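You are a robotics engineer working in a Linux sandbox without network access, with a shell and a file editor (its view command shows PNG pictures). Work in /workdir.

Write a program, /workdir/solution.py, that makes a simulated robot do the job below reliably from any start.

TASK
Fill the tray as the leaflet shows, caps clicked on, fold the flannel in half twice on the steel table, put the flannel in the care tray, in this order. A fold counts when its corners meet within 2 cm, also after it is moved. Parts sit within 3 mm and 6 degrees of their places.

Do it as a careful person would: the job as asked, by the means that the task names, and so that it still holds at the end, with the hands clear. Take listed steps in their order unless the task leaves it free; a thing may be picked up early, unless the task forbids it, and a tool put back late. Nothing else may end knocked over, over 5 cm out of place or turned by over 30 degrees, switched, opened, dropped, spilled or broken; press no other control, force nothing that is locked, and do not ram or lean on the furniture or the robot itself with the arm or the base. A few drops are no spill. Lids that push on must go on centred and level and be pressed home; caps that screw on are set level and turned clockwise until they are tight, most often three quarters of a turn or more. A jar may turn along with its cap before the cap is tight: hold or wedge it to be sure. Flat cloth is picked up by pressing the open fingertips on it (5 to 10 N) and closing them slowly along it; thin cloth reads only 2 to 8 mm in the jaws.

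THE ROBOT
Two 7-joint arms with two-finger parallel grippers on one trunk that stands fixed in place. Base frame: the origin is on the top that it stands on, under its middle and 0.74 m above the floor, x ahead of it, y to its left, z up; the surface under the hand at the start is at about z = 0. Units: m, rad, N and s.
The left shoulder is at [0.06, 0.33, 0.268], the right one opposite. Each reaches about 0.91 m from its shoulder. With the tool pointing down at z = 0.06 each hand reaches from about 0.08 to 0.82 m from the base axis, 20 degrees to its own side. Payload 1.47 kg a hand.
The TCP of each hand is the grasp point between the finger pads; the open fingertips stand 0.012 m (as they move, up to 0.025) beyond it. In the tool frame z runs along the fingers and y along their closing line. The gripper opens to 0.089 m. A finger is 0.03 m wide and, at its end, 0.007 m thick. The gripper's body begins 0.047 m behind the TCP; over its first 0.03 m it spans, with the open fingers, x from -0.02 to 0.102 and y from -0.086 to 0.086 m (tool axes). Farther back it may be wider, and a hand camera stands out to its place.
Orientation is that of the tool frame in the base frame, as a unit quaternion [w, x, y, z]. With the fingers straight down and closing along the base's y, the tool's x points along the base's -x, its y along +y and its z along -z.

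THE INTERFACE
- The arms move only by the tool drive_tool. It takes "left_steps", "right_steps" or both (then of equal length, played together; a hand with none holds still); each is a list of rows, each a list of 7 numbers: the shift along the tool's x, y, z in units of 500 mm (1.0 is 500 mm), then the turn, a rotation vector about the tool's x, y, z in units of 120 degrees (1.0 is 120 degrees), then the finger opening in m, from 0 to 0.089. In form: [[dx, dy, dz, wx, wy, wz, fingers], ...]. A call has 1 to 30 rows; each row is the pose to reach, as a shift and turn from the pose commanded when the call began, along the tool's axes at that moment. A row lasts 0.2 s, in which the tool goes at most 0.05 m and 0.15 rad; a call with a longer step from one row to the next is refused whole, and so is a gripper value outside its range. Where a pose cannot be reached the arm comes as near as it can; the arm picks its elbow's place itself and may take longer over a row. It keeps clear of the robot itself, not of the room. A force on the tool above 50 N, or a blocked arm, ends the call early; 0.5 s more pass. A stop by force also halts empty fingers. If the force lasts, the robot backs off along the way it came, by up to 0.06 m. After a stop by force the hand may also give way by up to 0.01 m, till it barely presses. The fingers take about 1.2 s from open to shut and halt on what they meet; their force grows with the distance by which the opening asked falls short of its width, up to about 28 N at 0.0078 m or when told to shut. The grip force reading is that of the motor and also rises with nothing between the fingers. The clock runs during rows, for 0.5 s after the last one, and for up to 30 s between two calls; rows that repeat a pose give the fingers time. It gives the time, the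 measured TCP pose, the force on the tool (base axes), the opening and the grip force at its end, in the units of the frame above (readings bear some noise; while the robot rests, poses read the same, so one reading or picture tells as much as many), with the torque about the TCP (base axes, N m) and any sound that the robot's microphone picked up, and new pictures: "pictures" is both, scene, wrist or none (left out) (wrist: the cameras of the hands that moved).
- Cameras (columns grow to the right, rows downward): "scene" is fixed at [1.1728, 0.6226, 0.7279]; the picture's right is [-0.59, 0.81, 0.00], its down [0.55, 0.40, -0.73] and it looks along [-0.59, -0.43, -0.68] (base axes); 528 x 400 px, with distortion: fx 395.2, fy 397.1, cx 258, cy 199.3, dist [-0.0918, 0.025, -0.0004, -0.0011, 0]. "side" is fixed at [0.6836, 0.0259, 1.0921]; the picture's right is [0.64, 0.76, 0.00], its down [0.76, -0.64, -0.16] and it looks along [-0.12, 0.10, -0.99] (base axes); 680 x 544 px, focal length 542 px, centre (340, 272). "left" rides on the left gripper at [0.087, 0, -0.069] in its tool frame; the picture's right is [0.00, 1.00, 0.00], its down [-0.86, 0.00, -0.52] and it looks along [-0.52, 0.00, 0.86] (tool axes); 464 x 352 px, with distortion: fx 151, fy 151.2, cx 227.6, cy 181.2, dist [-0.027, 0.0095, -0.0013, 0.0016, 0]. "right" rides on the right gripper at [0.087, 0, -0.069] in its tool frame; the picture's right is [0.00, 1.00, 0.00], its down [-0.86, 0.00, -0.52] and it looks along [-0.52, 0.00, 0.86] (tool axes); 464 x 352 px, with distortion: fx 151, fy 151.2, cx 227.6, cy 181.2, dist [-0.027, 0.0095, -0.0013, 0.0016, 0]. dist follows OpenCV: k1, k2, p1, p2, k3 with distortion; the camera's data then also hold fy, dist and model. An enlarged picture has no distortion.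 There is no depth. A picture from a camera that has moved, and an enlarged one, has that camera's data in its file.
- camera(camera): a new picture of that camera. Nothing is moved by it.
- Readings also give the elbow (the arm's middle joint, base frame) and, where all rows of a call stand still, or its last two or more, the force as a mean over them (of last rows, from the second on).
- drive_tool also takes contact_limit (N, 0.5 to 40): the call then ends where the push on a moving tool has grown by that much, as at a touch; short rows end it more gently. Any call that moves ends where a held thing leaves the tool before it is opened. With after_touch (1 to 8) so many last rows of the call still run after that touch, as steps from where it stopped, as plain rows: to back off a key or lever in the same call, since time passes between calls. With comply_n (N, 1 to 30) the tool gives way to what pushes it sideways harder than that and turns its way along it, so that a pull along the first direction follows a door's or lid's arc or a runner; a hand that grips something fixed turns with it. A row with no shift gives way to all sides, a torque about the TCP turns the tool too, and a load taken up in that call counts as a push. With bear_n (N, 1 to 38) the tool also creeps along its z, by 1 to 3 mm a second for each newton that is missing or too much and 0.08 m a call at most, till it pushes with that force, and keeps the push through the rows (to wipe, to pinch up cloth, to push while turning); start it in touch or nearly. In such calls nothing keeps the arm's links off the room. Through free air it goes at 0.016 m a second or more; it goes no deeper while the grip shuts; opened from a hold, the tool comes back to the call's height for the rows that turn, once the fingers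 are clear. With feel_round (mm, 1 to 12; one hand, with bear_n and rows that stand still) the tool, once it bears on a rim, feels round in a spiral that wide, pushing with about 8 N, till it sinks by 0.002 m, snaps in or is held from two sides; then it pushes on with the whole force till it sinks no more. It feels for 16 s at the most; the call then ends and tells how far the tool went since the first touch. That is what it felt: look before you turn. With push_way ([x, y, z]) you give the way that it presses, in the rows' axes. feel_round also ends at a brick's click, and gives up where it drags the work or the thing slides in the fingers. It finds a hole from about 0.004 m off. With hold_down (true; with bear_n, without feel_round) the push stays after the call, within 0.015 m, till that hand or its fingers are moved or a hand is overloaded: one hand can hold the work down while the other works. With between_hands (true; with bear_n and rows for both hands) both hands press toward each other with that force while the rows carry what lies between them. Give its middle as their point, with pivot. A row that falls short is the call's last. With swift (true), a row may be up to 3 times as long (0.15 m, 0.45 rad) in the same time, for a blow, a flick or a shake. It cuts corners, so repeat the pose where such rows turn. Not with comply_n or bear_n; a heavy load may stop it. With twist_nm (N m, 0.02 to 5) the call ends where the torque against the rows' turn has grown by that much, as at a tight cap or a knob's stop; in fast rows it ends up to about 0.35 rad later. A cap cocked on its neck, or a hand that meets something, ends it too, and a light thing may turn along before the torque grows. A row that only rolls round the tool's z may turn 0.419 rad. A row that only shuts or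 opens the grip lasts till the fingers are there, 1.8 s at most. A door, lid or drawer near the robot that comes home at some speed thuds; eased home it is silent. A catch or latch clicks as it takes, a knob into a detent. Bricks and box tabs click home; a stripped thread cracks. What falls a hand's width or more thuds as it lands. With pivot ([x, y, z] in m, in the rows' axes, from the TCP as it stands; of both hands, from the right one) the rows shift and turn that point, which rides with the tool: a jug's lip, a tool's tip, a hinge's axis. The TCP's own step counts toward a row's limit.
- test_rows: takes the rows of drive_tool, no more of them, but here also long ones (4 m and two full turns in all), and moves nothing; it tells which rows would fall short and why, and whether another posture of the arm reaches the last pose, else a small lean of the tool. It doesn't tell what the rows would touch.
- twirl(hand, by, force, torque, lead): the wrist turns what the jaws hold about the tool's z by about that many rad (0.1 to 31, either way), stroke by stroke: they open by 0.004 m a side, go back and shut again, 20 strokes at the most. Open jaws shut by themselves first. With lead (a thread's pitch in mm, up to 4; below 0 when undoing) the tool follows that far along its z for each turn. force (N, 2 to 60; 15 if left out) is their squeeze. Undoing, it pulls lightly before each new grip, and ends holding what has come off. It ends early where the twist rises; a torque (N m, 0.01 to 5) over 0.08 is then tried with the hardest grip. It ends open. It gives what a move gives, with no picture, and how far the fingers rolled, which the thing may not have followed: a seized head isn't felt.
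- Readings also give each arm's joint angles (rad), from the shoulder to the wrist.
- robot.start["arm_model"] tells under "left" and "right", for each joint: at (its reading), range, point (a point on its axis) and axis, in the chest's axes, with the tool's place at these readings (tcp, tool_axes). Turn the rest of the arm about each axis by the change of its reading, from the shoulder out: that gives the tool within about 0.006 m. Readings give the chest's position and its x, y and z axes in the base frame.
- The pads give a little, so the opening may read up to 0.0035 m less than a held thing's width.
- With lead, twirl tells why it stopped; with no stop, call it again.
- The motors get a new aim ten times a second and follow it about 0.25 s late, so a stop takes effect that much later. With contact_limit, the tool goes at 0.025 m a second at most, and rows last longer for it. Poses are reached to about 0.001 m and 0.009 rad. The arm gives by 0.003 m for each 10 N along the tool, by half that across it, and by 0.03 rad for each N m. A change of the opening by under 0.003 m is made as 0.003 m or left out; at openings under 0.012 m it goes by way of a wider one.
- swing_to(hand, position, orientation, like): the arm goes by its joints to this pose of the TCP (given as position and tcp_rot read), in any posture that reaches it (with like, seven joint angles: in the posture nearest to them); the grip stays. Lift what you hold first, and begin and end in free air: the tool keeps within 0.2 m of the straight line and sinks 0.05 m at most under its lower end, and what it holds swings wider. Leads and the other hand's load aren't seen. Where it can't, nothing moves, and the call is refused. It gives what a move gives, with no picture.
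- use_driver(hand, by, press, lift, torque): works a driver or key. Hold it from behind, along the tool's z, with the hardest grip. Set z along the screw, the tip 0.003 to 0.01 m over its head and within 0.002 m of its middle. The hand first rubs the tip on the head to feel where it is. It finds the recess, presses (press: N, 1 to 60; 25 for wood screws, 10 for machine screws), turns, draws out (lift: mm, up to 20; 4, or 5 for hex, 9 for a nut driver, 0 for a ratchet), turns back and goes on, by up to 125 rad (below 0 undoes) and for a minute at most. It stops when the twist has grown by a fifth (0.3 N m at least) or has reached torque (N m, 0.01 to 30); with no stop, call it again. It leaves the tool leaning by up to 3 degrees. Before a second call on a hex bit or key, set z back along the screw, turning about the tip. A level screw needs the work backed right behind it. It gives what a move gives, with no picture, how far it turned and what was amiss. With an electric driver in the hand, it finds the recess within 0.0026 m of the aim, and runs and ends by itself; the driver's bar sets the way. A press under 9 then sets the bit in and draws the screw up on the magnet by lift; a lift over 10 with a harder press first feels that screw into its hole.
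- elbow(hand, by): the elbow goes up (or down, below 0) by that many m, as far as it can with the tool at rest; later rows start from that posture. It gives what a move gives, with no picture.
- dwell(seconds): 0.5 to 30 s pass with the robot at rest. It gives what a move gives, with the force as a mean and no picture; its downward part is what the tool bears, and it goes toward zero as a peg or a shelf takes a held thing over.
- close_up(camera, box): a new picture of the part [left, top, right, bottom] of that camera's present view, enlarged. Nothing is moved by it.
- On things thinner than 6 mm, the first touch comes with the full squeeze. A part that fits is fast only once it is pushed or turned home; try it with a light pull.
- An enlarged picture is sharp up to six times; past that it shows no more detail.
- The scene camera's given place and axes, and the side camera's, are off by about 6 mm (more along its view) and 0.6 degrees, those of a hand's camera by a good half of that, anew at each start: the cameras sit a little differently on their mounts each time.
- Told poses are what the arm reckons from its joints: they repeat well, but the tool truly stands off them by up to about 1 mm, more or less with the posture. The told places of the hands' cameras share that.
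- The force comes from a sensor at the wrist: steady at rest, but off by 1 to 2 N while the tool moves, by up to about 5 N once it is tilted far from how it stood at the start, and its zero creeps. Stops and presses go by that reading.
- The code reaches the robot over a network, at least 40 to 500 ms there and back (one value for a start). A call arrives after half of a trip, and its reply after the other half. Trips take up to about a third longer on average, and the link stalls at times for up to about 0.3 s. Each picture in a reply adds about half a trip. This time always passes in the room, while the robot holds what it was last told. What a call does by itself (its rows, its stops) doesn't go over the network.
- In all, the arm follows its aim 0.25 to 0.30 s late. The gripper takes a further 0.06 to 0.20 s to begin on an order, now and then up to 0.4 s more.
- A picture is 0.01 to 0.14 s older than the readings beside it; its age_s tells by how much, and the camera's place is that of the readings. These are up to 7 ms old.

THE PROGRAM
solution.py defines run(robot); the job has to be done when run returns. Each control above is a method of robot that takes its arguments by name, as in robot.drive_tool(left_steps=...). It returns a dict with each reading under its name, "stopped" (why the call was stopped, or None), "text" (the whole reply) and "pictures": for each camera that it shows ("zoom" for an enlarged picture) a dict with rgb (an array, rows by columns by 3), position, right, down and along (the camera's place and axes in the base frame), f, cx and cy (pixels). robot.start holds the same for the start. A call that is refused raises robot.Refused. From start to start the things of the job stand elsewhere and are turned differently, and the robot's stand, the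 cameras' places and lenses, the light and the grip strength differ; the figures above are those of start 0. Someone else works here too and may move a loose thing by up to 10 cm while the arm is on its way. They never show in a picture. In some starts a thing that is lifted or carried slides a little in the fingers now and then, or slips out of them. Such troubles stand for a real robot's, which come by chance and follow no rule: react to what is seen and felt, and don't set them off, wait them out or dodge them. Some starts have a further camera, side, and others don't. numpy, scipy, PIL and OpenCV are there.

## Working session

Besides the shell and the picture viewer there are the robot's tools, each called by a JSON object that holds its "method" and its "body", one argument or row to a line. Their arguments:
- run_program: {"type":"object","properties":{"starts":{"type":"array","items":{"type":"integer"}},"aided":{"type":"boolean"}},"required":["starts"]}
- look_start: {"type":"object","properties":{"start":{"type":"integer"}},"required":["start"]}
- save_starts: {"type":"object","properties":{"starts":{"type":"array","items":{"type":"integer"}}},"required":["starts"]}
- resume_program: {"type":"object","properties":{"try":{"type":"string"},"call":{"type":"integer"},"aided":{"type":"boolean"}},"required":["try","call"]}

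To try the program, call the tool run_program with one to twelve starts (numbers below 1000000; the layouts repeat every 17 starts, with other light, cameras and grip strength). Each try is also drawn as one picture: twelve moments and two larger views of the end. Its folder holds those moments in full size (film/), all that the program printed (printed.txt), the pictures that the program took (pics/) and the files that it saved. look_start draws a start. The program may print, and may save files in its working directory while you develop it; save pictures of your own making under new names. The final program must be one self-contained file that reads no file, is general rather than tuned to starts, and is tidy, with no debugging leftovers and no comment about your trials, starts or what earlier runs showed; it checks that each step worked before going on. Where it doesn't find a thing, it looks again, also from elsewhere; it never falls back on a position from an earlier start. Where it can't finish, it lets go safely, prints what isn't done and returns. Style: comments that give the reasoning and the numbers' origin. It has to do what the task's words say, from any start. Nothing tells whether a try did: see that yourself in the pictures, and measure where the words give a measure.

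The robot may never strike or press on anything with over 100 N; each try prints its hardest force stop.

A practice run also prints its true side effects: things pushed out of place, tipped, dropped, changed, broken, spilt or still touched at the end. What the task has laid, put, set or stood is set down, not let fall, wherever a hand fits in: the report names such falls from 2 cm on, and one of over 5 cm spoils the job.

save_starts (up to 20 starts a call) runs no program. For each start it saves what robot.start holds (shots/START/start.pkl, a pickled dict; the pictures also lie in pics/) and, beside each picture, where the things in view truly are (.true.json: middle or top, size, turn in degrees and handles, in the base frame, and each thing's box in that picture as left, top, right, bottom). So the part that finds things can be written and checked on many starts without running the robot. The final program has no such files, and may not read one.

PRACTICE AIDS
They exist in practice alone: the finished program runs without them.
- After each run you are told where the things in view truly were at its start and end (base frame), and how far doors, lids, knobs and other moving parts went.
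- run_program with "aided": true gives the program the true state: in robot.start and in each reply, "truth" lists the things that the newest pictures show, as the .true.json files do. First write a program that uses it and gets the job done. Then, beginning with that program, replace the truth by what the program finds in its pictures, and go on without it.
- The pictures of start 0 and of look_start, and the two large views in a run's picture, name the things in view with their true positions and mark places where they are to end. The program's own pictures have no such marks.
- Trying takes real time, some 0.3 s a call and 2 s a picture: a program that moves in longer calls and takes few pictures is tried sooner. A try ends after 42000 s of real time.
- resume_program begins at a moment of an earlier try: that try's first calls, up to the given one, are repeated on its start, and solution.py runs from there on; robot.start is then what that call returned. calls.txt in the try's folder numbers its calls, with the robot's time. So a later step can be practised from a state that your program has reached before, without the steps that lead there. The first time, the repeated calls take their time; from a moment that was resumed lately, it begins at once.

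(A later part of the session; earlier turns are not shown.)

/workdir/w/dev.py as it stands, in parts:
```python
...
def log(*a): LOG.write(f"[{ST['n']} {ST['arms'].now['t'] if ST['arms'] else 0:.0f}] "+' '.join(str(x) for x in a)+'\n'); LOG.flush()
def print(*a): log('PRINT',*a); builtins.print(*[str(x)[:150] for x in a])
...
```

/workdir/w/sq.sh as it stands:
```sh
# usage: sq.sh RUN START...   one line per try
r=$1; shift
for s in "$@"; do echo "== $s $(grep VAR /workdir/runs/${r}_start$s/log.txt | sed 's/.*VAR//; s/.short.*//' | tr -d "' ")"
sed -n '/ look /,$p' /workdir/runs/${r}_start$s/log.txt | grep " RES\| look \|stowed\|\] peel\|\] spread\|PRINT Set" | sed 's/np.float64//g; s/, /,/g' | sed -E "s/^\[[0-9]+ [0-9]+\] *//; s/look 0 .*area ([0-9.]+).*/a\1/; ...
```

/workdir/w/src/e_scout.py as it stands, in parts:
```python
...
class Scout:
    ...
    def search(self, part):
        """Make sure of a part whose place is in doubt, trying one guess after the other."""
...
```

{"method": "run_program", "body": {
  "starts": [767,777,780,784,794,797,801,811,814,818,828,831],
  "aided": true
}}

```text
start 767: the program ran to its end; ended at 266 s after 143 calls; force stops 0; side effects: none; picture: runs/022_start767/film.png
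truly, at the start (base frame, m): antiseptic spray bottle middle [0.715, 0.514, 0.042], turned 46.0 degrees; mouth drops bottle middle [0.543, 0.5, 0.036], turned 46.0 degrees; wound gel jar middle [0.57, 0.446, 0.026], turned 104.0 degrees; wound powder shaker middle [0.834, 0.405, 0.033], turned 36.0 degrees; swab tube middle [0.625, 0.37, 0.038], turned 36.0 degrees; orange cap middle [0.676, 0.386, 0.013], turned 70.0 degrees; blue cap middle [0.726, 0.344, 0.012], turned -106.0 degrees; white cap middle [0.639, 0.123, 0.008], turned 57.0 degrees; yellow cap middle [0.578, 0.025, 0.009], turned 6.0 degrees; red cap middle [0.716, 0.232, 0.01], turned -109.0 degrees; flannel middle [0.32, -0.075, 0.019], its own corners [[0.244, -0.137, 0.003], [0.302, -0.046, 0.003], [0.379, 0.071, 0.032], [0.381, -0.187, 0.003]], 38% lying open; steel table top [0.322, 0.244, 0.0], turned 45.0 degrees; care tray inside top [0.448, 0.21, 0.004], turned 144.0 degrees; leaflet middle [0.369, 0.562, 0.133], turned 46.0 degrees; care tray middle [0.464, 0.232, 0.017], turned 144.0 degrees
truly, at the end (base frame, m): antiseptic spray bottle middle [0.715, 0.514, 0.042], turned 46.0 degrees; mouth drops bottle middle [0.543, 0.5, 0.036], turned 46.0 degrees; wound gel jar middle [0.57, 0.446, 0.026], turned 104.0 degrees; wound powder shaker middle [0.834, 0.405, 0.033], turned 36.0 degrees; swab tube middle [0.625, 0.37, 0.038], turned 36.0 degrees; orange cap middle [0.676, 0.386, 0.013], turned 70.0 degrees; blue cap middle [0.726, 0.344, 0.012], turned -106.0 degrees; white cap middle [0.639, 0.123, 0.008], turned 57.0 degrees; yellow cap middle [0.578, 0.025, 0.009], turned 6.0 degrees; red cap middle [0.716, 0.232, 0.01], turned -109.0 degrees; flannel middle [0.439, 0.218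, 0.017], its own corners [[0.527, 0.247, 0.012], [0.536, 0.236, 0.012], [0.534, 0.232, 0.026], [0.524, 0.245, 0.007]], 25% lying open; steel table top [0.322, 0.244, 0.0], turned 45.0 degrees; care tray inside top [0.448, 0.21, 0.004], turned 144.0 degrees; care tray middle [0.464, 0.232, 0.017], turned 144.0 degrees; leaflet middle [0.369, 0.562, 0.133], turned 46.0 degrees
Setback with the flannel: stopped in row 2 (left hand): the held thing left the tool; the commanded pose is now the measured one
Done: the tray is filled and the folded flannel lies in it.

start 777: the program ran to its end; ended at 274 s after 147 calls; force stops 0; side effects: none; picture: runs/022_start777/film.png
truly, at the start (base frame, m): antiseptic spray bottle middle [0.662, 0.192, 0.042], turned -55.0 degrees; mouth drops bottle middle [0.783, 0.526, 0.036], turned 175.0 degrees; wound gel jar middle [0.746, 0.248, 0.026], turned 41.0 degrees; wound powder shaker middle [0.703, 0.496, 0.033], turned 51.0 degrees; swab tube middle [0.742, 0.44, 0.038], turned 66.0 degrees; orange cap middle [0.712, 0.401, 0.013], turned -41.0 degrees; blue cap middle [0.79, 0.328, 0.012], turned -38.0 degrees; white cap middle [0.649, 0.118, 0.008], turned -142.0 degrees; yellow cap middle [0.485, 0.128, 0.009], turned -78.0 degrees; red cap middle [0.575, 0.119, 0.01], turned -66.0 degrees; flannel middle [0.323, -0.04, 0.018], its own corners [[0.292, -0.132, 0.003], [0.296, -0.014, 0.003], [0.292, 0.108, 0.003], [0.432, -0.098, 0.003]], 37% lying open; steel table top [0.322, 0.244, 0.0], turned 45.0 degrees; care tray inside top [0.513, 0.336, 0.004], turned 45.0 degrees; leaflet middle [0.323, 0.49, 0.133], turned 41.0 degrees; care tray middle [0.532, 0.316, 0.017], turned 45.0 degrees
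truly, at the end (base frame, m): antiseptic spray bottle middle [0.662, 0.192, 0.042], turned -55.0 degrees; mouth drops bottle middle [0.783, 0.526, 0.036], turned 175.0 degrees; wound gel jar middle [0.746, 0.248, 0.026], turned 41.0 degrees; wound powder shaker middle [0.703, 0.496, 0.033], turned 51.0 degrees; swab tube middle [0.742, 0.44, 0.038], turned 66.0 degrees; orange cap middle [0.712, 0.401, 0.013], turned -41.0 degrees; blue cap middle [0.79, 0.328, 0.012], turned -38.0 degrees; white cap middle [0.649, 0.118, 0.008], turned -142.0 degrees; yellow cap middle [0.485, 0.128, 0.009], turned -78.0 degrees; red cap middle [0.575, 0.119, 0.01], turned -66.0 degrees; flannel middle [0.463, 0.268, 0.026], its own corners [[0.503, 0.208, 0.011], [0.496, 0.197, 0.012], [0.433, 0.154, 0.003], [0.513, 0.212, 0.007]], 26% lying open; steel table top [0.322, 0.244, 0.0], turned 45.0 degrees; care tray inside top [0.513, 0.336, 0.004], turned 45.0 degrees; care tray middle [0.532, 0.316, 0.017], turned 45.0 degrees; leaflet middle [0.323, 0.49, 0.133], turned 41.0 degrees
Setback with the flannel: stopped in row 11 (left hand): the held thing left the tool; the commanded pose is now the measured one
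Done: the tray is filled and the folded flannel lies in it.

start 780: the program ran to its end; ended at 267 s after 144 calls; force stops 0; side effects: none; picture: runs/022_start780/film.png
truly, at the start (base frame, m): antiseptic spray bottle middle [0.691, 0.483, 0.042], turned -80.0 degrees; mouth drops bottle middle [0.48, 0.486, 0.036], turned 65.0 degrees; wound gel jar middle [0.743, 0.545, 0.026], turned -175.0 degrees; wound powder shaker middle [0.602, 0.493, 0.033], turned -94.0 degrees; swab tube middle [0.662, 0.353, 0.038], turned 160.0 degrees; orange cap middle [0.757, 0.33, 0.013], turned 4.0 degrees; blue cap middle [0.691, 0.191, 0.012], turned -132.0 degrees; white cap middle [0.548, 0.018, 0.008], turned -9.0 degrees; yellow cap middle [0.608, 0.07, 0.009], turned 92.0 degrees; red cap middle [0.649, 0.128, 0.01], turned -67.0 degrees; flannel middle [0.243, -0.001, 0.017], its own corners [[0.22, -0.106, 0.003], [0.211, 0.021, 0.003], [0.193, 0.143, 0.003], [0.383, -0.012, 0.003]], 40% lying open; steel table top [0.322, 0.244, 0.0], turned 45.0 degrees; care tray inside top [0.436, 0.267, 0.004], turned 52.0 degrees; leaflet middle [0.3, 0.528, 0.133], turned 52.0 degrees; care tray middle [0.458, 0.25, 0.017], turned 52.0 degrees
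truly, at the end (base frame, m): antiseptic spray bottle middle [0.691, 0.483, 0.042], turned -80.0 degrees; mouth drops bottle middle [0.48, 0.486, 0.036], turned 65.0 degrees; wound gel jar middle [0.743, 0.545, 0.026], turned -175.0 degrees; wound powder shaker middle [0.602, 0.493, 0.033], turned -94.0 degrees; swab tube middle [0.662, 0.353, 0.038], turned 160.0 degrees; orange cap middle [0.757, 0.33, 0.013], turned 4.0 degrees; blue cap middle [0.691, 0.191, 0.012], turned -132.0 degrees; white cap middle [0.548, 0.018, 0.008], turned -9.0 degrees; yellow cap middle [0.608, 0.07, 0.009], turned 92.0 degrees; red cap middle [0.649, 0.128, 0.01], turned -67.0 degrees; flannel middle [0.441, 0.272, 0.016], its own corners [[0.466, 0.179, 0.012], [0.451, 0.176, 0.018], [0.466, 0.191, 0.027], [0.456, 0.177, 0.007]], 26% lying open; steel table top [0.322, 0.244, 0.0], turned 45.0 degrees; care tray inside top [0.436, 0.267, 0.004], turned 52.0 degrees; care tray middle [0.458, 0.25, 0.017], turned 52.0 degrees; leaflet middle [0.3, 0.528, 0.133], turned 52.0 degrees
Setback with the flannel: stopped in row 2 (left hand): the held thing left the tool; the commanded pose is now the measured one
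Done: the tray is filled and the folded flannel lies in it.

start 784: the program ran to its end; ended at 289 s after 144 calls; force stops 0; side effects: none; picture: runs/022_start784/film.png
truly, at the start (base frame, m): antiseptic spray bottle middle [0.715, 0.514, 0.042], turned 46.0 degrees; mouth drops bottle middle [0.543, 0.5, 0.036], turned 46.0 degrees; wound gel jar middle [0.57, 0.446, 0.026], turned 104.0 degrees; wound powder shaker middle [0.834, 0.405, 0.033], turned 36.0 degrees; swab tube middle [0.625, 0.37, 0.038], turned 36.0 degrees; orange cap middle [0.676, 0.386, 0.013], turned 70.0 degrees; blue cap middle [0.726, 0.344, 0.012], turned -106.0 degrees; white cap middle [0.639, 0.123, 0.008], turned 57.0 degrees; yellow cap middle [0.578, 0.025, 0.009], turned 6.0 degrees; red cap middle [0.716, 0.232, 0.01], turned -109.0 degrees; flannel middle [0.32, -0.075, 0.019], its own corners [[0.244, -0.137, 0.003], [0.302, -0.046, 0.003], [0.379, 0.071, 0.032], [0.381, -0.187, 0.003]], 38% lying open; steel table top [0.322, 0.244, 0.0], turned 45.0 degrees; care tray inside top [0.448, 0.21, 0.004], turned 144.0 degrees; leaflet middle [0.369, 0.562, 0.133], turned 46.0 degrees; care tray middle [0.464, 0.232, 0.017], turned 144.0 degrees
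truly, at the end (base frame, m): antiseptic spray bottle middle [0.715, 0.514, 0.042], turned 46.0 degrees; mouth drops bottle middle [0.543, 0.5, 0.036], turned 46.0 degrees; wound gel jar middle [0.57, 0.446, 0.026], turned 104.0 degrees; wound powder shaker middle [0.834, 0.405, 0.033], turned 36.0 degrees; swab tube middle [0.625, 0.37, 0.038], turned 36.0 degrees; orange cap middle [0.676, 0.386, 0.013], turned 70.0 degrees; blue cap middle [0.726, 0.344, 0.012], turned -106.0 degrees; white cap middle [0.639, 0.123, 0.008], turned 57.0 degrees; yellow cap middle [0.578, 0.025, 0.009], turned 6.0 degrees; red cap middle [0.716, 0.232, 0.01], turned -109.0 degrees; flannel middle [0.443, 0.22, 0.018], its own corners [[0.533, 0.242, 0.012], [0.538, 0.224, 0.013], [0.532, 0.231, 0.028], [0.531, 0.237, 0.007]], 25% lying open; steel table top [0.322, 0.244, 0.0], turned 45.0 degrees; care tray inside top [0.448, 0.21, 0.004], turned 144.0 degrees; care tray middle [0.464, 0.232, 0.017], turned 144.0 degrees; leaflet middle [0.369, 0.562, 0.133], turned 46.0 degrees
Setback with the flannel: stopped in row 2 (left hand): the held thing left the tool; the commanded pose is now the measured one
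Done: the tray is filled and the folded flannel lies in it.

start 794: the program ran to its end; ended at 641 s after 275 calls; force stops 0; side effects: ck flannel is still touched; picture: runs/022_start794/film.png
truly, at the start (base frame, m): antiseptic spray bottle middle [0.662, 0.192, 0.042], turned -55.0 degrees; mouth drops bottle middle [0.783, 0.526, 0.036], turned 175.0 degrees; wound gel jar middle [0.746, 0.248, 0.026], turned 41.0 degrees; wound powder shaker middle [0.703, 0.496, 0.033], turned 51.0 degrees; swab tube middle [0.742, 0.44, 0.038], turned 66.0 degrees; orange cap middle [0.712, 0.401, 0.013], turned -41.0 degrees; blue cap middle [0.79, 0.328, 0.012], turned -38.0 degrees; white cap middle [0.649, 0.118, 0.008], turned -142.0 degrees; yellow cap middle [0.485, 0.128, 0.009], turned -78.0 degrees; red cap middle [0.575, 0.119, 0.01], turned -66.0 degrees; flannel middle [0.323, -0.04, 0.018], its own corners [[0.292, -0.132, 0.003], [0.296, -0.014, 0.003], [0.292, 0.108, 0.003], [0.432, -0.098, 0.003]], 37% lying open; steel table top [0.322, 0.244, 0.0], turned 45.0 degrees; care tray inside top [0.513, 0.336, 0.004], turned 45.0 degrees; leaflet middle [0.323, 0.49, 0.133], turned 41.0 degrees; care tray middle [0.532, 0.316, 0.017], turned 45.0 degrees
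truly, at the end (base frame, m): antiseptic spray bottle middle [0.662, 0.192, 0.042], turned -55.0 degrees; mouth drops bottle middle [0.783, 0.526, 0.036], turned 175.0 degrees; wound gel jar middle [0.746, 0.248, 0.026], turned 41.0 degrees; wound powder shaker middle [0.703, 0.496, 0.033], turned 51.0 degrees; swab tube middle [0.742, 0.44, 0.038], turned 66.0 degrees; orange cap middle [0.712, 0.401, 0.013], turned -41.0 degrees; blue cap middle [0.79, 0.328, 0.012], turned -38.0 degrees; white cap middle [0.649, 0.118, 0.008], turned -142.0 degrees; yellow cap middle [0.485, 0.128, 0.009], turned -78.0 degrees; red cap middle [0.575, 0.119, 0.01], turned -66.0 degrees; flannel middle [0.38, -0.024, 0.009], its own corners [[0.44, 0.155, 0.003], [0.438, 0.024, 0.015], [0.338, -0.176, 0.049], [0.272, -0.03, 0.003]], 58% lying open; steel table top [0.322, 0.244, 0.0], turned 45.0 degrees; care tray inside top [0.513, 0.336, 0.004], turned 45.0 degrees; care tray middle [0.532, 0.316, 0.017], turned 45.0 degrees
Setback with the flannel: stopped in row 3 (right hand): the held thing left the tool; the commanded pose is now the measured one
CRASH ll
    if self.now['t']>CAP: raise RuntimeError('time cap')
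                          ^^^^^^^^^^^^^^^^^^^^^^^^^^^^^^
RuntimeError: time cap

start 797: the program ran to its end; ended at 587 s after 271 calls; force stops 0; side effects: none; picture: runs/022_start797/film.png
truly, at the start (base frame, m): antiseptic spray bottle middle [0.691, 0.483, 0.042], turned -80.0 degrees; mouth drops bottle middle [0.48, 0.486, 0.036], turned 65.0 degrees; wound gel jar middle [0.743, 0.545, 0.026], turned -175.0 degrees; wound powder shaker middle [0.602, 0.493, 0.033], turned -94.0 degrees; swab tube middle [0.662, 0.353, 0.038], turned 160.0 degrees; orange cap middle [0.757, 0.33, 0.013], turned 4.0 degrees; blue cap middle [0.691, 0.191, 0.012], turned -132.0 degrees; white cap middle [0.548, 0.018, 0.008], turned -9.0 degrees; yellow cap middle [0.608, 0.07, 0.009], turned 92.0 degrees; red cap middle [0.649, 0.128, 0.01], turned -67.0 degrees; flannel middle [0.243, -0.001, 0.017], its own corners [[0.22, -0.106, 0.003], [0.211, 0.021, 0.003], [0.193, 0.143, 0.003], [0.383, -0.012, 0.003]], 40% lying open; steel table top [0.322, 0.244, 0.0], turned 45.0 degrees; care tray inside top [0.436, 0.267, 0.004], turned 52.0 degrees; leaflet middle [0.3, 0.528, 0.133], turned 52.0 degrees; care tray middle [0.458, 0.25, 0.017], turned 52.0 degrees
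truly, at the end (base frame, m): antiseptic spray bottle middle [0.691, 0.483, 0.042], turned -80.0 degrees; mouth drops bottle middle [0.48, 0.486, 0.036], turned 65.0 degrees; wound gel jar middle [0.743, 0.545, 0.026], turned -175.0 degrees; wound powder shaker middle [0.602, 0.493, 0.033], turned -94.0 degrees; swab tube middle [0.662, 0.353, 0.038], turned 160.0 degrees; orange cap middle [0.757, 0.33, 0.013], turned 4.0 degrees; blue cap middle [0.691, 0.191, 0.012], turned -132.0 degrees; white cap middle [0.548, 0.018, 0.008], turned -9.0 degrees; yellow cap middle [0.608, 0.07, 0.009], turned 92.0 degrees; red cap middle [0.649, 0.128, 0.01], turned -67.0 degrees; flannel middle [0.445, 0.275, 0.021], its own corners [[0.458, 0.184, 0.041], [0.444, 0.182, 0.007], [0.452, 0.179, 0.026], [0.448, 0.186, 0.036]], 25% lying open; steel table top [0.322, 0.244, 0.0], turned 45.0 degrees; care tray inside top [0.436, 0.267, 0.004], turned 52.0 degrees; care tray middle [0.458, 0.25, 0.017], turned 52.0 degrees; leaflet middle [0.3, 0.528, 0.133], turned 52.0 degrees
Done: the tray is filled and the folded flannel lies in it.

start 801: the program ran to its end; ended at 268 s after 143 calls; force stops 0; side effects: none; picture: runs/022_start801/film.png
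truly, at the start (base frame, m): antiseptic spray bottle middle [0.715, 0.514, 0.042], turned 46.0 degrees; mouth drops bottle middle [0.543, 0.5, 0.036], turned 46.0 degrees; wound gel jar middle [0.57, 0.446, 0.026], turned 104.0 degrees; wound powder shaker middle [0.834, 0.405, 0.033], turned 36.0 degrees; swab tube middle [0.625, 0.37, 0.038], turned 36.0 degrees; orange cap middle [0.676, 0.386, 0.013], turned 70.0 degrees; blue cap middle [0.726, 0.344, 0.012], turned -106.0 degrees; white cap middle [0.639, 0.123, 0.008], turned 57.0 degrees; yellow cap middle [0.578, 0.025, 0.009], turned 6.0 degrees; red cap middle [0.716, 0.232, 0.01], turned -109.0 degrees; flannel middle [0.32, -0.075, 0.019], its own corners [[0.244, -0.137, 0.003], [0.302, -0.046, 0.003], [0.379, 0.071, 0.032], [0.381, -0.187, 0.003]], 38% lying open; steel table top [0.322, 0.244, 0.0], turned 45.0 degrees; care tray inside top [0.448, 0.21, 0.004], turned 144.0 degrees; leaflet middle [0.369, 0.562, 0.133], turned 46.0 degrees; care tray middle [0.464, 0.232, 0.017], turned 144.0 degrees
truly, at the end (base frame, m): antiseptic spray bottle middle [0.715, 0.514, 0.042], turned 46.0 degrees; mouth drops bottle middle [0.543, 0.5, 0.036], turned 46.0 degrees; wound gel jar middle [0.57, 0.446, 0.026], turned 104.0 degrees; wound powder shaker middle [0.834, 0.405, 0.033], turned 36.0 degrees; swab tube middle [0.625, 0.37, 0.038], turned 36.0 degrees; orange cap middle [0.676, 0.386, 0.013], turned 70.0 degrees; blue cap middle [0.726, 0.344, 0.012], turned -106.0 degrees; white cap middle [0.639, 0.123, 0.008], turned 57.0 degrees; yellow cap middle [0.578, 0.025, 0.009], turned 6.0 degrees; red cap middle [0.716, 0.232, 0.01], turned -109.0 degrees; flannel middle [0.442, 0.22,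 0.019], its own corners [[0.531, 0.242, 0.012], [0.535, 0.226, 0.015], [0.535, 0.23, 0.026], [0.528, 0.239, 0.007]], 24% lying open; steel table top [0.322, 0.244, 0.0], turned 45.0 degrees; care tray inside top [0.448, 0.21, 0.004], turned 144.0 degrees; care tray middle [0.464, 0.232, 0.017], turned 144.0 degrees; leaflet middle [0.369, 0.562, 0.133], turned 46.0 degrees
Setback with the flannel: stopped in row 2 (left hand): the held thing left the tool; the commanded pose is now the measured one
Done: the tray is filled and the folded flannel lies in it.

start 811: the program ran to its end; ended at 642 s after 277 calls; force stops 0; side effects: ck flannel is still touched; picture: runs/022_start811/film.png
truly, at the start (base frame, m): antiseptic spray bottle middle [0.662, 0.192, 0.042], turned -55.0 degrees; mouth drops bottle middle [0.783, 0.526, 0.036], turned 175.0 degrees; wound gel jar middle [0.746, 0.248, 0.026], turned 41.0 degrees; wound powder shaker middle [0.703, 0.496, 0.033], turned 51.0 degrees; swab tube middle [0.742, 0.44, 0.038], turned 66.0 degrees; orange cap middle [0.712, 0.401, 0.013], turned -41.0 degrees; blue cap middle [0.79, 0.328, 0.012], turned -38.0 degrees; white cap middle [0.649, 0.118, 0.008], turned -142.0 degrees; yellow cap middle [0.485, 0.128, 0.009], turned -78.0 degrees; red cap middle [0.575, 0.119, 0.01], turned -66.0 degrees; flannel middle [0.323, -0.04, 0.018], its own corners [[0.292, -0.132, 0.003], [0.296, -0.014, 0.003], [0.292, 0.108, 0.003], [0.432, -0.098, 0.003]], 37% lying open; steel table top [0.322, 0.244, 0.0], turned 45.0 degrees; care tray inside top [0.513, 0.336, 0.004], turned 45.0 degrees; leaflet middle [0.323, 0.49, 0.133], turned 41.0 degrees; care tray middle [0.532, 0.316, 0.017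], turned 45.0 degrees
truly, at the end (base frame, m): antiseptic spray bottle middle [0.662, 0.192, 0.042], turned -55.0 degrees; mouth drops bottle middle [0.783, 0.526, 0.036], turned 175.0 degrees; wound gel jar middle [0.746, 0.248, 0.026], turned 41.0 degrees; wound powder shaker middle [0.703, 0.496, 0.033], turned 51.0 degrees; swab tube middle [0.742, 0.44, 0.038], turned 66.0 degrees; orange cap middle [0.712, 0.401, 0.013], turned -41.0 degrees; blue cap middle [0.79, 0.328, 0.012], turned -38.0 degrees; white cap middle [0.649, 0.118, 0.008], turned -142.0 degrees; yellow cap middle [0.485, 0.128, 0.009], turned -78.0 degrees; red cap middle [0.575, 0.119, 0.01], turned -66.0 degrees; flannel middle [0.347, -0.007, 0.006], its own corners [[0.267, -0.142, 0.008], [0.474, 0.066, 0.015], [0.423, 0.134, 0.002], [0.2, -0.056, 0.002]], 62% lying open; steel table top [0.322, 0.244, 0.0], turned 45.0 degrees; care tray inside top [0.513, 0.336, 0.004], turned 45.0 degrees; care tray middle [0.532, 0.316, 0.017], turned 45.0 degrees; leaflet middle [0.323, 0.49, 0.133], turned 41.0 degrees
CRASH ll
    if self.now['t']>CAP: raise RuntimeError('time cap')
                          ^^^^^^^^^^^^^^^^^^^^^^^^^^^^^^
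RuntimeError: time cap

start 814: the program ran to its end; ended at 529 s after 247 calls; force stops 0; side effects: none; picture: runs/022_start814/film.png
truly, at the start (base frame, m): antiseptic spray bottle middle [0.691, 0.483, 0.042], turned -80.0 degrees; mouth drops bottle middle [0.48, 0.486, 0.036], turned 65.0 degrees; wound gel jar middle [0.743, 0.545, 0.026], turned -175.0 degrees; wound powder shaker middle [0.602, 0.493, 0.033], turned -94.0 degrees; swab tube middle [0.662, 0.353, 0.038], turned 160.0 degrees; orange cap middle [0.757, 0.33, 0.013], turned 4.0 degrees; blue cap middle [0.691, 0.191, 0.012], turned -132.0 degrees; white cap middle [0.548, 0.018, 0.008], turned -9.0 degrees; yellow cap middle [0.608, 0.07, 0.009], turned 92.0 degrees; red cap middle [0.649, 0.128, 0.01], turned -67.0 degrees; flannel middle [0.243, -0.001, 0.017], its own corners [[0.22, -0.106, 0.003], [0.211, 0.021, 0.003], [0.193, 0.143, 0.003], [0.383, -0.012, 0.003]], 40% lying open; steel table top [0.322, 0.244, 0.0], turned 45.0 degrees; care tray inside top [0.436, 0.267, 0.004], turned 52.0 degrees; leaflet middle [0.3, 0.528, 0.133], turned 52.0 degrees; care tray middle [0.458, 0.25, 0.017], turned 52.0 degrees
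truly, at the end (base frame, m): antiseptic spray bottle middle [0.691, 0.483, 0.042], turned -80.0 degrees; mouth drops bottle middle [0.48, 0.486, 0.036], turned 65.0 degrees; wound gel jar middle [0.743, 0.545, 0.026], turned -175.0 degrees; wound powder shaker middle [0.602, 0.493, 0.033], turned -94.0 degrees; swab tube middle [0.662, 0.353, 0.038], turned 160.0 degrees; orange cap middle [0.757, 0.33, 0.013], turned 4.0 degrees; blue cap middle [0.691, 0.191, 0.012], turned -132.0 degrees; white cap middle [0.548, 0.018, 0.008], turned -9.0 degrees; yellow cap middle [0.608, 0.07, 0.009], turned 92.0 degrees; red cap middle [0.649, 0.128, 0.01], turned -67.0 degrees; flannel middle [0.446, 0.269, 0.017], its own corners [[0.456, 0.176, 0.03], [0.448, 0.168, 0.007], [0.445, 0.17, 0.013], [0.451, 0.171, 0.018]], 25% lying open; steel table top [0.322, 0.244, 0.0], turned 45.0 degrees; care tray inside top [0.436, 0.267, 0.004], turned 52.0 degrees; care tray middle [0.458, 0.25, 0.017], turned 52.0 degrees; leaflet middle [0.3, 0.528, 0.133], turned 52.0 degrees
Done: the tray is filled and the folded flannel lies in it.

start 818: the program ran to its end; ended at 562 s after 249 calls; force stops 0; side effects: none; picture: runs/022_start818/film.png
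truly, at the start (base frame, m): antiseptic spray bottle middle [0.715, 0.514, 0.042], turned 46.0 degrees; mouth drops bottle middle [0.543, 0.5, 0.036], turned 46.0 degrees; wound gel jar middle [0.57, 0.446, 0.026], turned 104.0 degrees; wound powder shaker middle [0.834, 0.405, 0.033], turned 36.0 degrees; swab tube middle [0.625, 0.37, 0.038], turned 36.0 degrees; orange cap middle [0.676, 0.386, 0.013], turned 70.0 degrees; blue cap middle [0.726, 0.344, 0.012], turned -106.0 degrees; white cap middle [0.639, 0.123, 0.008], turned 57.0 degrees; yellow cap middle [0.578, 0.025, 0.009], turned 6.0 degrees; red cap middle [0.716, 0.232, 0.01], turned -109.0 degrees; flannel middle [0.32, -0.075, 0.019], its own corners [[0.244, -0.137, 0.003], [0.302, -0.046, 0.003], [0.379, 0.071, 0.032], [0.381, -0.187, 0.003]], 38% lying open; steel table top [0.322, 0.244, 0.0], turned 45.0 degrees; care tray inside top [0.448, 0.21, 0.004], turned 144.0 degrees; leaflet middle [0.369, 0.562, 0.133], turned 46.0 degrees; care tray middle [0.464, 0.232, 0.017], turned 144.0 degrees
truly, at the end (base frame, m): antiseptic spray bottle middle [0.715, 0.514, 0.042], turned 46.0 degrees; mouth drops bottle middle [0.543, 0.5, 0.036], turned 46.0 degrees; wound gel jar middle [0.57, 0.446, 0.026], turned 104.0 degrees; wound powder shaker middle [0.834, 0.405, 0.033], turned 36.0 degrees; swab tube middle [0.625, 0.37, 0.038], turned 36.0 degrees; orange cap middle [0.676, 0.386, 0.013], turned 70.0 degrees; blue cap middle [0.726, 0.344, 0.012], turned -106.0 degrees; white cap middle [0.639, 0.123, 0.008], turned 57.0 degrees; yellow cap middle [0.578, 0.025, 0.009], turned 6.0 degrees; red cap middle [0.716, 0.232, 0.01], turned -109.0 degrees; flannel middle [0.436, 0.234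, 0.017], its own corners [[0.534, 0.232, 0.023], [0.533, 0.224, 0.007], [0.529, 0.259, 0.013], [0.525, 0.247, 0.007]], 27% lying open; steel table top [0.322, 0.244, 0.0], turned 45.0 degrees; care tray inside top [0.448, 0.21, 0.004], turned 144.0 degrees; care tray middle [0.464, 0.232, 0.017], turned 144.0 degrees; leaflet middle [0.369, 0.562, 0.133], turned 46.0 degrees
Done: the tray is filled and the folded flannel lies in it.

start 828: the program ran to its end; ended at 618 s after 312 calls; force stops 0; side effects: none; picture: runs/022_start828/film.png
truly, at the start (base frame, m): antiseptic spray bottle middle [0.662, 0.192, 0.042], turned -55.0 degrees; mouth drops bottle middle [0.783, 0.526, 0.036], turned 175.0 degrees; wound gel jar middle [0.746, 0.248, 0.026], turned 41.0 degrees; wound powder shaker middle [0.703, 0.496, 0.033], turned 51.0 degrees; swab tube middle [0.742, 0.44, 0.038], turned 66.0 degrees; orange cap middle [0.712, 0.401, 0.013], turned -41.0 degrees; blue cap middle [0.79, 0.328, 0.012], turned -38.0 degrees; white cap middle [0.649, 0.118, 0.008], turned -142.0 degrees; yellow cap middle [0.485, 0.128, 0.009], turned -78.0 degrees; red cap middle [0.575, 0.119, 0.01], turned -66.0 degrees; flannel middle [0.323, -0.04, 0.018], its own corners [[0.292, -0.132, 0.003], [0.296, -0.014, 0.003], [0.292, 0.108, 0.003], [0.432, -0.098, 0.003]], 37% lying open; steel table top [0.322, 0.244, 0.0], turned 45.0 degrees; care tray inside top [0.513, 0.336, 0.004], turned 45.0 degrees; leaflet middle [0.323, 0.49, 0.133], turned 41.0 degrees; care tray middle [0.532, 0.316, 0.017], turned 45.0 degrees
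truly, at the end (base frame, m): antiseptic spray bottle middle [0.662, 0.192, 0.042], turned -55.0 degrees; mouth drops bottle middle [0.783, 0.526, 0.036], turned 175.0 degrees; wound gel jar middle [0.746, 0.248, 0.026], turned 41.0 degrees; wound powder shaker middle [0.703, 0.496, 0.033], turned 51.0 degrees; swab tube middle [0.742, 0.44, 0.038], turned 66.0 degrees; orange cap middle [0.712, 0.401, 0.013], turned -41.0 degrees; blue cap middle [0.79, 0.328, 0.012], turned -38.0 degrees; white cap middle [0.649, 0.118, 0.008], turned -142.0 degrees; yellow cap middle [0.481, 0.127, 0.017], turned -155.0 degrees; red cap middle [0.575, 0.119, 0.01], turned -66.0 degrees; flannel middle [0.531, 0.345, 0.02], its own corners [[0.524, 0.259, 0.007], [0.52, 0.242, 0.022], [0.513, 0.249, 0.016], [0.522, 0.257, 0.012]], 25% lying open; steel table top [0.322, 0.244, 0.0], turned 45.0 degrees; care tray inside top [0.513, 0.336, 0.004], turned 45.0 degrees; care tray middle [0.532, 0.316, 0.017], turned 45.0 degrees; leaflet middle [0.323, 0.49, 0.133], turned 41.0 degrees
Setback with the flannel: the fingers met something hard
Done: the tray is filled and the folded flannel lies in it.

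start 831: the program ran to its end; ended at 644 s after 301 calls; force stops 0; side effects: none; picture: runs/022_start831/film.png
truly, at the start (base frame, m): antiseptic spray bottle middle [0.691, 0.483, 0.042], turned -80.0 degrees; mouth drops bottle middle [0.48, 0.486, 0.036], turned 65.0 degrees; wound gel jar middle [0.743, 0.545, 0.026], turned -175.0 degrees; wound powder shaker middle [0.602, 0.493, 0.033], turned -94.0 degrees; swab tube middle [0.662, 0.353, 0.038], turned 160.0 degrees; orange cap middle [0.757, 0.33, 0.013], turned 4.0 degrees; blue cap middle [0.691, 0.191, 0.012], turned -132.0 degrees; white cap middle [0.548, 0.018, 0.008], turned -9.0 degrees; yellow cap middle [0.608, 0.07, 0.009], turned 92.0 degrees; red cap middle [0.649, 0.128, 0.01], turned -67.0 degrees; flannel middle [0.243, -0.001, 0.017], its own corners [[0.22, -0.106, 0.003], [0.211, 0.021, 0.003], [0.193, 0.143, 0.003], [0.383, -0.012, 0.003]], 40% lying open; steel table top [0.322, 0.244, 0.0], turned 45.0 degrees; care tray inside top [0.436, 0.267, 0.004], turned 52.0 degrees; leaflet middle [0.3, 0.528, 0.133], turned 52.0 degrees; care tray middle [0.458, 0.25, 0.017], turned 52.0 degrees
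truly, at the end (base frame, m): antiseptic spray bottle middle [0.691, 0.483, 0.042], turned -80.0 degrees; mouth drops bottle middle [0.48, 0.486, 0.036], turned 65.0 degrees; wound gel jar middle [0.743, 0.545, 0.026], turned -175.0 degrees; wound powder shaker middle [0.602, 0.493, 0.033], turned -94.0 degrees; swab tube middle [0.662, 0.353, 0.038], turned 160.0 degrees; orange cap middle [0.757, 0.33, 0.013], turned 4.0 degrees; blue cap middle [0.691, 0.191, 0.012], turned -132.0 degrees; white cap middle [0.548, 0.018, 0.008], turned -9.0 degrees; yellow cap middle [0.608, 0.07, 0.009], turned 92.0 degrees; red cap middle [0.649, 0.128, 0.01], turned -67.0 degrees; flannel middle [0.353, -0.089, 0.006], its own corners [[0.313, -0.241, 0.016], [0.495, -0.037, 0.017], [0.501, -0.027, 0.003], [0.309, -0.245, 0.003]], 51% lying open; steel table top [0.322, 0.244, 0.0], turned 45.0 degrees; care tray inside top [0.436, 0.267, 0.004], turned 52.0 degrees; care tray middle [0.458, 0.25, 0.017], turned 52.0 degrees
CRASH ll
    if self.now['t']>CAP: raise RuntimeError('time cap')
                          ^^^^^^^^^^^^^^^^^^^^^^^^^^^^^^
RuntimeError: time cap
```

```bash
cd /workdir/w; N=40 bash sq.sh 022 767 777 780 784 794 797 801 811 814 818 828 831 | cut -c1-800 | sed 's/l1\[[^]]*\]|//g'
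```

```text
== 767 
a0.38|spread|a0.99|F1 [[16,0,13],[-1,-1,18]] u23|F2 [[-1,3,5],[13,-1,7],[14,-4,19]] max 17 u30|l2[151,157,149,147] m2|stow [[3,3,5],[14,-1,5],[17,-3,18]] max 17 u540|l2[143,156,162,147] m12|stowed True|peel|!slipl2|l2[144,152,160,151] m12|stowed True|
== 777 
a0.36|spread|a0.98|F1 [[16,-1,11],[-1,-1,16]] u97|F2 [[-2,2,5],[11,-4,8],[4,-1,23]] max 14 u81|l2[149,154,147,151] m15|stow [[4,1,5],[16,-6,7],[4,1,22]] max 17 u547|l2[154,159,146,153] m17|stowed True|peel|!slipl11|l2[363,648,335,186] m2|stowed False|
== 780 
a0.39|spread|a0.99|F1 [[14,0,10],[-6,3,18]] u39|F2 [[-6,6,7],[6,-2,11],[-11,2,22]] max 17 u21|l2[155,151,145,153] m19|stow [[-8,8,5],[5,-2,11],[-13,5,20]] max 20 u446|l2[158,154,148,157] m23|stowed True|peel|!slipl2|l2[156,152,149,152] m29|stowed True|
== 784 
a0.37|spread|a0.99|F1 [[18,-2,7],[-2,-2,20]] u18|F2 [[-2,1,7],[11,-8,7],[5,-4,21]] max 15 u30|l2[150,152,150,152] m14|stow [[-2,7,5],[12,-4,8],[7,1,21]] max 17 u536|l2[150,156,156,144] m13|stowed True|peel|!slipl2|l2[152,155,155,147] m12|stowed True|
== 794 
a0.35|spread|a0.99|F1 [[16,-1,17],[-1,0,16]] u94|F2 [[-2,2,5],[9,-2,9],[1,-2,22]] max 12 u80|l2[151,151,147,149] m15|stow [[8,2,5],[18,-2,6],[4,1,22]] max 18 u552|l2[155,154,147,151] m17|stowed True|peel|a0.41|spread|a0.55|spread|a0.51|peel|a0.41|spread|a0.53|spread|a0.60|spread|!slipr3|a0.59|spread|
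== 797 
a0.39|spread|a0.99|F1 [[22,5,7],[2,-5,16]] u45|F2 [[1,-3,6],[7,0,11],[1,-2,22]] max 7 u30|l2[151,154,149,149] m14|stow [[2,-6,7],[8,-4,11],[-2,1,26]] max 11 u446|l2[157,153,148,152] m17|stowed True|peel|a0.37|spread|a0.43|spread|a0.94|spread|a0.99|F1 [[23,-3,12],[-6,-5,20]] u56|F2 [[-6,-1,6],[-3,-9,14],[-6,-2,21]] max 10 u51|l2[143,156,146,147] m13|stow [[-3,8,19],[-6,1,29],[-10,10,34]] max 14 u444|l2[142,159,152,142] m79|stowed False|
== 801 
a0.38|spread|a0.99|F1 [[16,-4,14],[0,-3,19]] u22|F2 [[-1,1,6],[13,-8,7],[11,-4,20]] max 17 u21|l2[151,157,151,150] m12|stow [[1,5,5],[13,-4,7],[12,-1,20]] max 15 u539|l2[142,155,162,141] m13|stowed True|peel|!slipl2|l2[139,151,162,146] m13|stowed True|
== 811 
a0.36|spread|a0.98|F1 [[16,2,9],[-2,1,15]] u95|F2 [[-4,3,6],[8,-2,11],[3,-5,23]] max 13 u81|l2[149,152,146,147] m13|stow [[-4,7,9],[4,1,16],[-2,4,27]] max 10 u537|l2[150,155,148,153] m15|stowed True|peel|a0.48|spread|a0.51|spread|a0.44|peel|a0.24|spread|a0.40|spread|a0.68|spread|a0.61|spread|
== 814 
a0.39|spread|a0.92|spread|a0.99|F1 [[25,8,10],[-1,-1,14]] u44|F2 [[-1,-2,6],[14,0,12],[11,-6,26]] max 15 u33|l2[148,156,151,146] m12|stow [[4,6,11],[18,3,15],[12,4,31]] max 18 u457|l2[155,160,151,153] m15|stowed True|peel|a0.53|spread|a0.99|F1 [[21,7,12],[-1,-2,13]] u40|F2 [[-1,-1,7],[-3,0,12],[-5,-4,24]] max 6 u33|l2[141,156,149,145] m13|stow [[0,-4,6],[-4,0,11],[-11,1,23]] max 13 u436|l2[148,157,151,148] m17|stowed True|
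== 818 
a0.38|spread|a0.98|F1 [[20,8,9],[-3,-1,18]] u20|F2 [[-4,3,6],[13,-4,6],[12,-15,16]] max 24 u31|l2[149,149,149,150] m13|stow [[-1,4,5],[14,-2,2],[14,-13,17]] max 23 u543|l2[151,150,152,146] m14|stowed True|peel|a0.48|spread|a0.91|spread|a0.99|F1 [[14,-8,12],[-11,11,2]] u25|F2 [[-11,10,4],[18,-8,-1],[10,0,16]] max 34 u9|l2[155,155,152,158] m13|stow [[-4,12,6],[20,-14,0],[16,-7,16]] max 35 u546|l2[166,159,157,145] m14|stowed True|
== 828 
a0.36|spread|a0.98|F1 [[17,4,8],[-3,1,16]] u91|F2 [[-4,4,5],[10,-4,10],[3,-3,20]] max 16 u81|l2[146,155,147,150] m13|stow [[3,6,5],[13,-1,10],[4,2,22]] max 13 u552|l2[151,157,147,153] m16|stowed True|peel|a0.33|spread|a0.65|spread|!the fingers met something hard|a0.67|spread|a0.37|spread|a0.70|spread|a0.99|F1 [[19,1,10],[-1,0,11]] u92|F2 [[-2,1,5],[15,-4,9],[10,6,18]] max 17 u71|l2[151,158,149,152] m14|stow [[3,0,5],[15,-1,9],[15,9,15]] max 17 u554|l2[76,184,217,225] m151|stowed False|
== 831 
a0.39|spread|a0.99|F1 [[17,3,9],[-7,-1,18]] u38|F2 [[-7,1,8],[6,-6,9],[-4,-4,24]] max 15 u13|l2[151,152,146,152] m15|stow [[-4,2,6],[8,-7,9],[4,-3,21]] max 16 u452|l2[155,157,149,161] m15|stowed True|peel|a0.45|spread|a0.48|spread|a0.55|peel|a0.43|spread|a0.60|spread|a0.81|spread|a0.94|spread|a0.99|F1 [[11,3,14],[-6,0,13]] u42|
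```

```bash
cd /workdir/w; python3 - <<'E'
import re,glob,numpy as np
for f in sorted(glob.glob('/workdir/runs/022*/log.txt')):
    L=open(f).read().splitlines()
    for i,l in enumerate(L):
        if ' RES ' in l and 'STRIP' in l: u0=eval(l.split('base')[1])[0]
        if l.endswith('] second_fold'):
            out=[]
            for m in L[i+1:i+45]:
                if ' WP ' in m:
                    a,b=m.split('WP ')[1].split(' [[');a=eval(a);b=eval('[['+b); out.append(f"t{a[0]}:{b[0][0]}")
                if ' corner ' in m and out: out.append('m%d'%eval(m.split('->')[1])[0])
                if ' take ' in m: w=re.search(r"\((0\.\d+)",m).group(1)
                if ' RES ' in m: print(f.split('start')[1][:3],'u0',u0,' '.join(out),w[3:],m.split('STACK')[1].split('base')[0].replace(' ','')); break
E
```

```text
767 u0 23 t191:31 m27 t185:31 t153:31 t91:31 t65:30 m27 t79:30 m27 125 [[-1,3,5],[13,-1,7],[14,-4,19]]max17
777 u0 97 t244:83 m79 t236:83 t203:83 t141:83 t116:81 m79 t128:81 m78 123 [[-2,2,5],[11,-4,8],[4,-1,23]]max14
780 u0 39 t190:25 m24 t183:25 t148:25 t86:25 t62:21 m21 t72:21 m21 116 [[-6,6,7],[6,-2,11],[-11,2,22]]max17
784 u0 18 t195:31 m28 t190:31 t156:31 t95:31 t70:30 m28 t83:30 m28 135 [[-2,1,7],[11,-8,7],[5,-4,21]]max15
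794 u0 94 t240:83 m78 t233:83 t200:83 t138:83 t113:81 m78 t126:80 m78 072 [[-2,2,5],[9,-2,9],[1,-2,22]]max12
797 u0 45 t193:34 m26 t184:34 t151:34 t89:34 t64:30 m24 t75:30 m24 081 [[1,-3,6],[7,0,11],[1,-2,22]]max7
797 u0 56 t210:56 m54 t214:56 t182:56 t118:56 t94:51 m50 t104:51 m50 072 [[-6,-1,6],[-3,-9,14],[-6,-2,21]]max10
801 u0 22 t193:28 m24 t184:28 t151:28 t89:28 t64:21 m19 t71:21 m20 079 [[-1,1,6],[13,-8,7],[11,-4,20]]max17
811 u0 95 t243:83 m82 t237:83 t204:83 t142:83 t117:81 m81 t129:82 m81 072 [[-4,3,6],[8,-2,11],[3,-5,23]]max13
814 u0 44 t194:38 m35 t195:38 t160:38 t99:37 t74:33 m31 t82:33 m31 078 [[-1,-2,6],[14,0,12],[11,-6,26]]max15
814 u0 40 t191:35 m33 t193:35 t158:35 t96:35 t73:33 m32 t83:33 m32 078 [[-1,-1,7],[-3,0,12],[-5,-4,24]]max6
818 u0 20 t192:34 m33 t193:34 t161:34 t97:34 t73:30 m28 t81:32 m30 092 [[-4,3,6],[13,-4,6],[12,-15,16]]max24
818 u0 25 t181:13 m15 t168:13 t133:13 t73:13 t47:8 m10 t55:10 m11 088 [[-11,10,4],[18,-8,-1],[10,0,16]]max34
828 u0 91 t241:76 m72 t230:76 t197:76 t135:76 t111:72 m89 t140:81 m81 124 [[-4,4,5],[10,-4,10],[3,-3,20]]max16
828 u0 92 t239:76 m71 t228:76 t196:76 t134:75 t109:71 m69 t118:71 m68 079 [[-2,1,5],[15,-4,9],[10,6,18]]max17
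831 u0 38 t191:24 m25 t183:24 t149:24 t88:24 t63:13 m15 t66:13 m15 113 [[-7,1,8],[6,-6,9],[-4,-4,24]]max15
```

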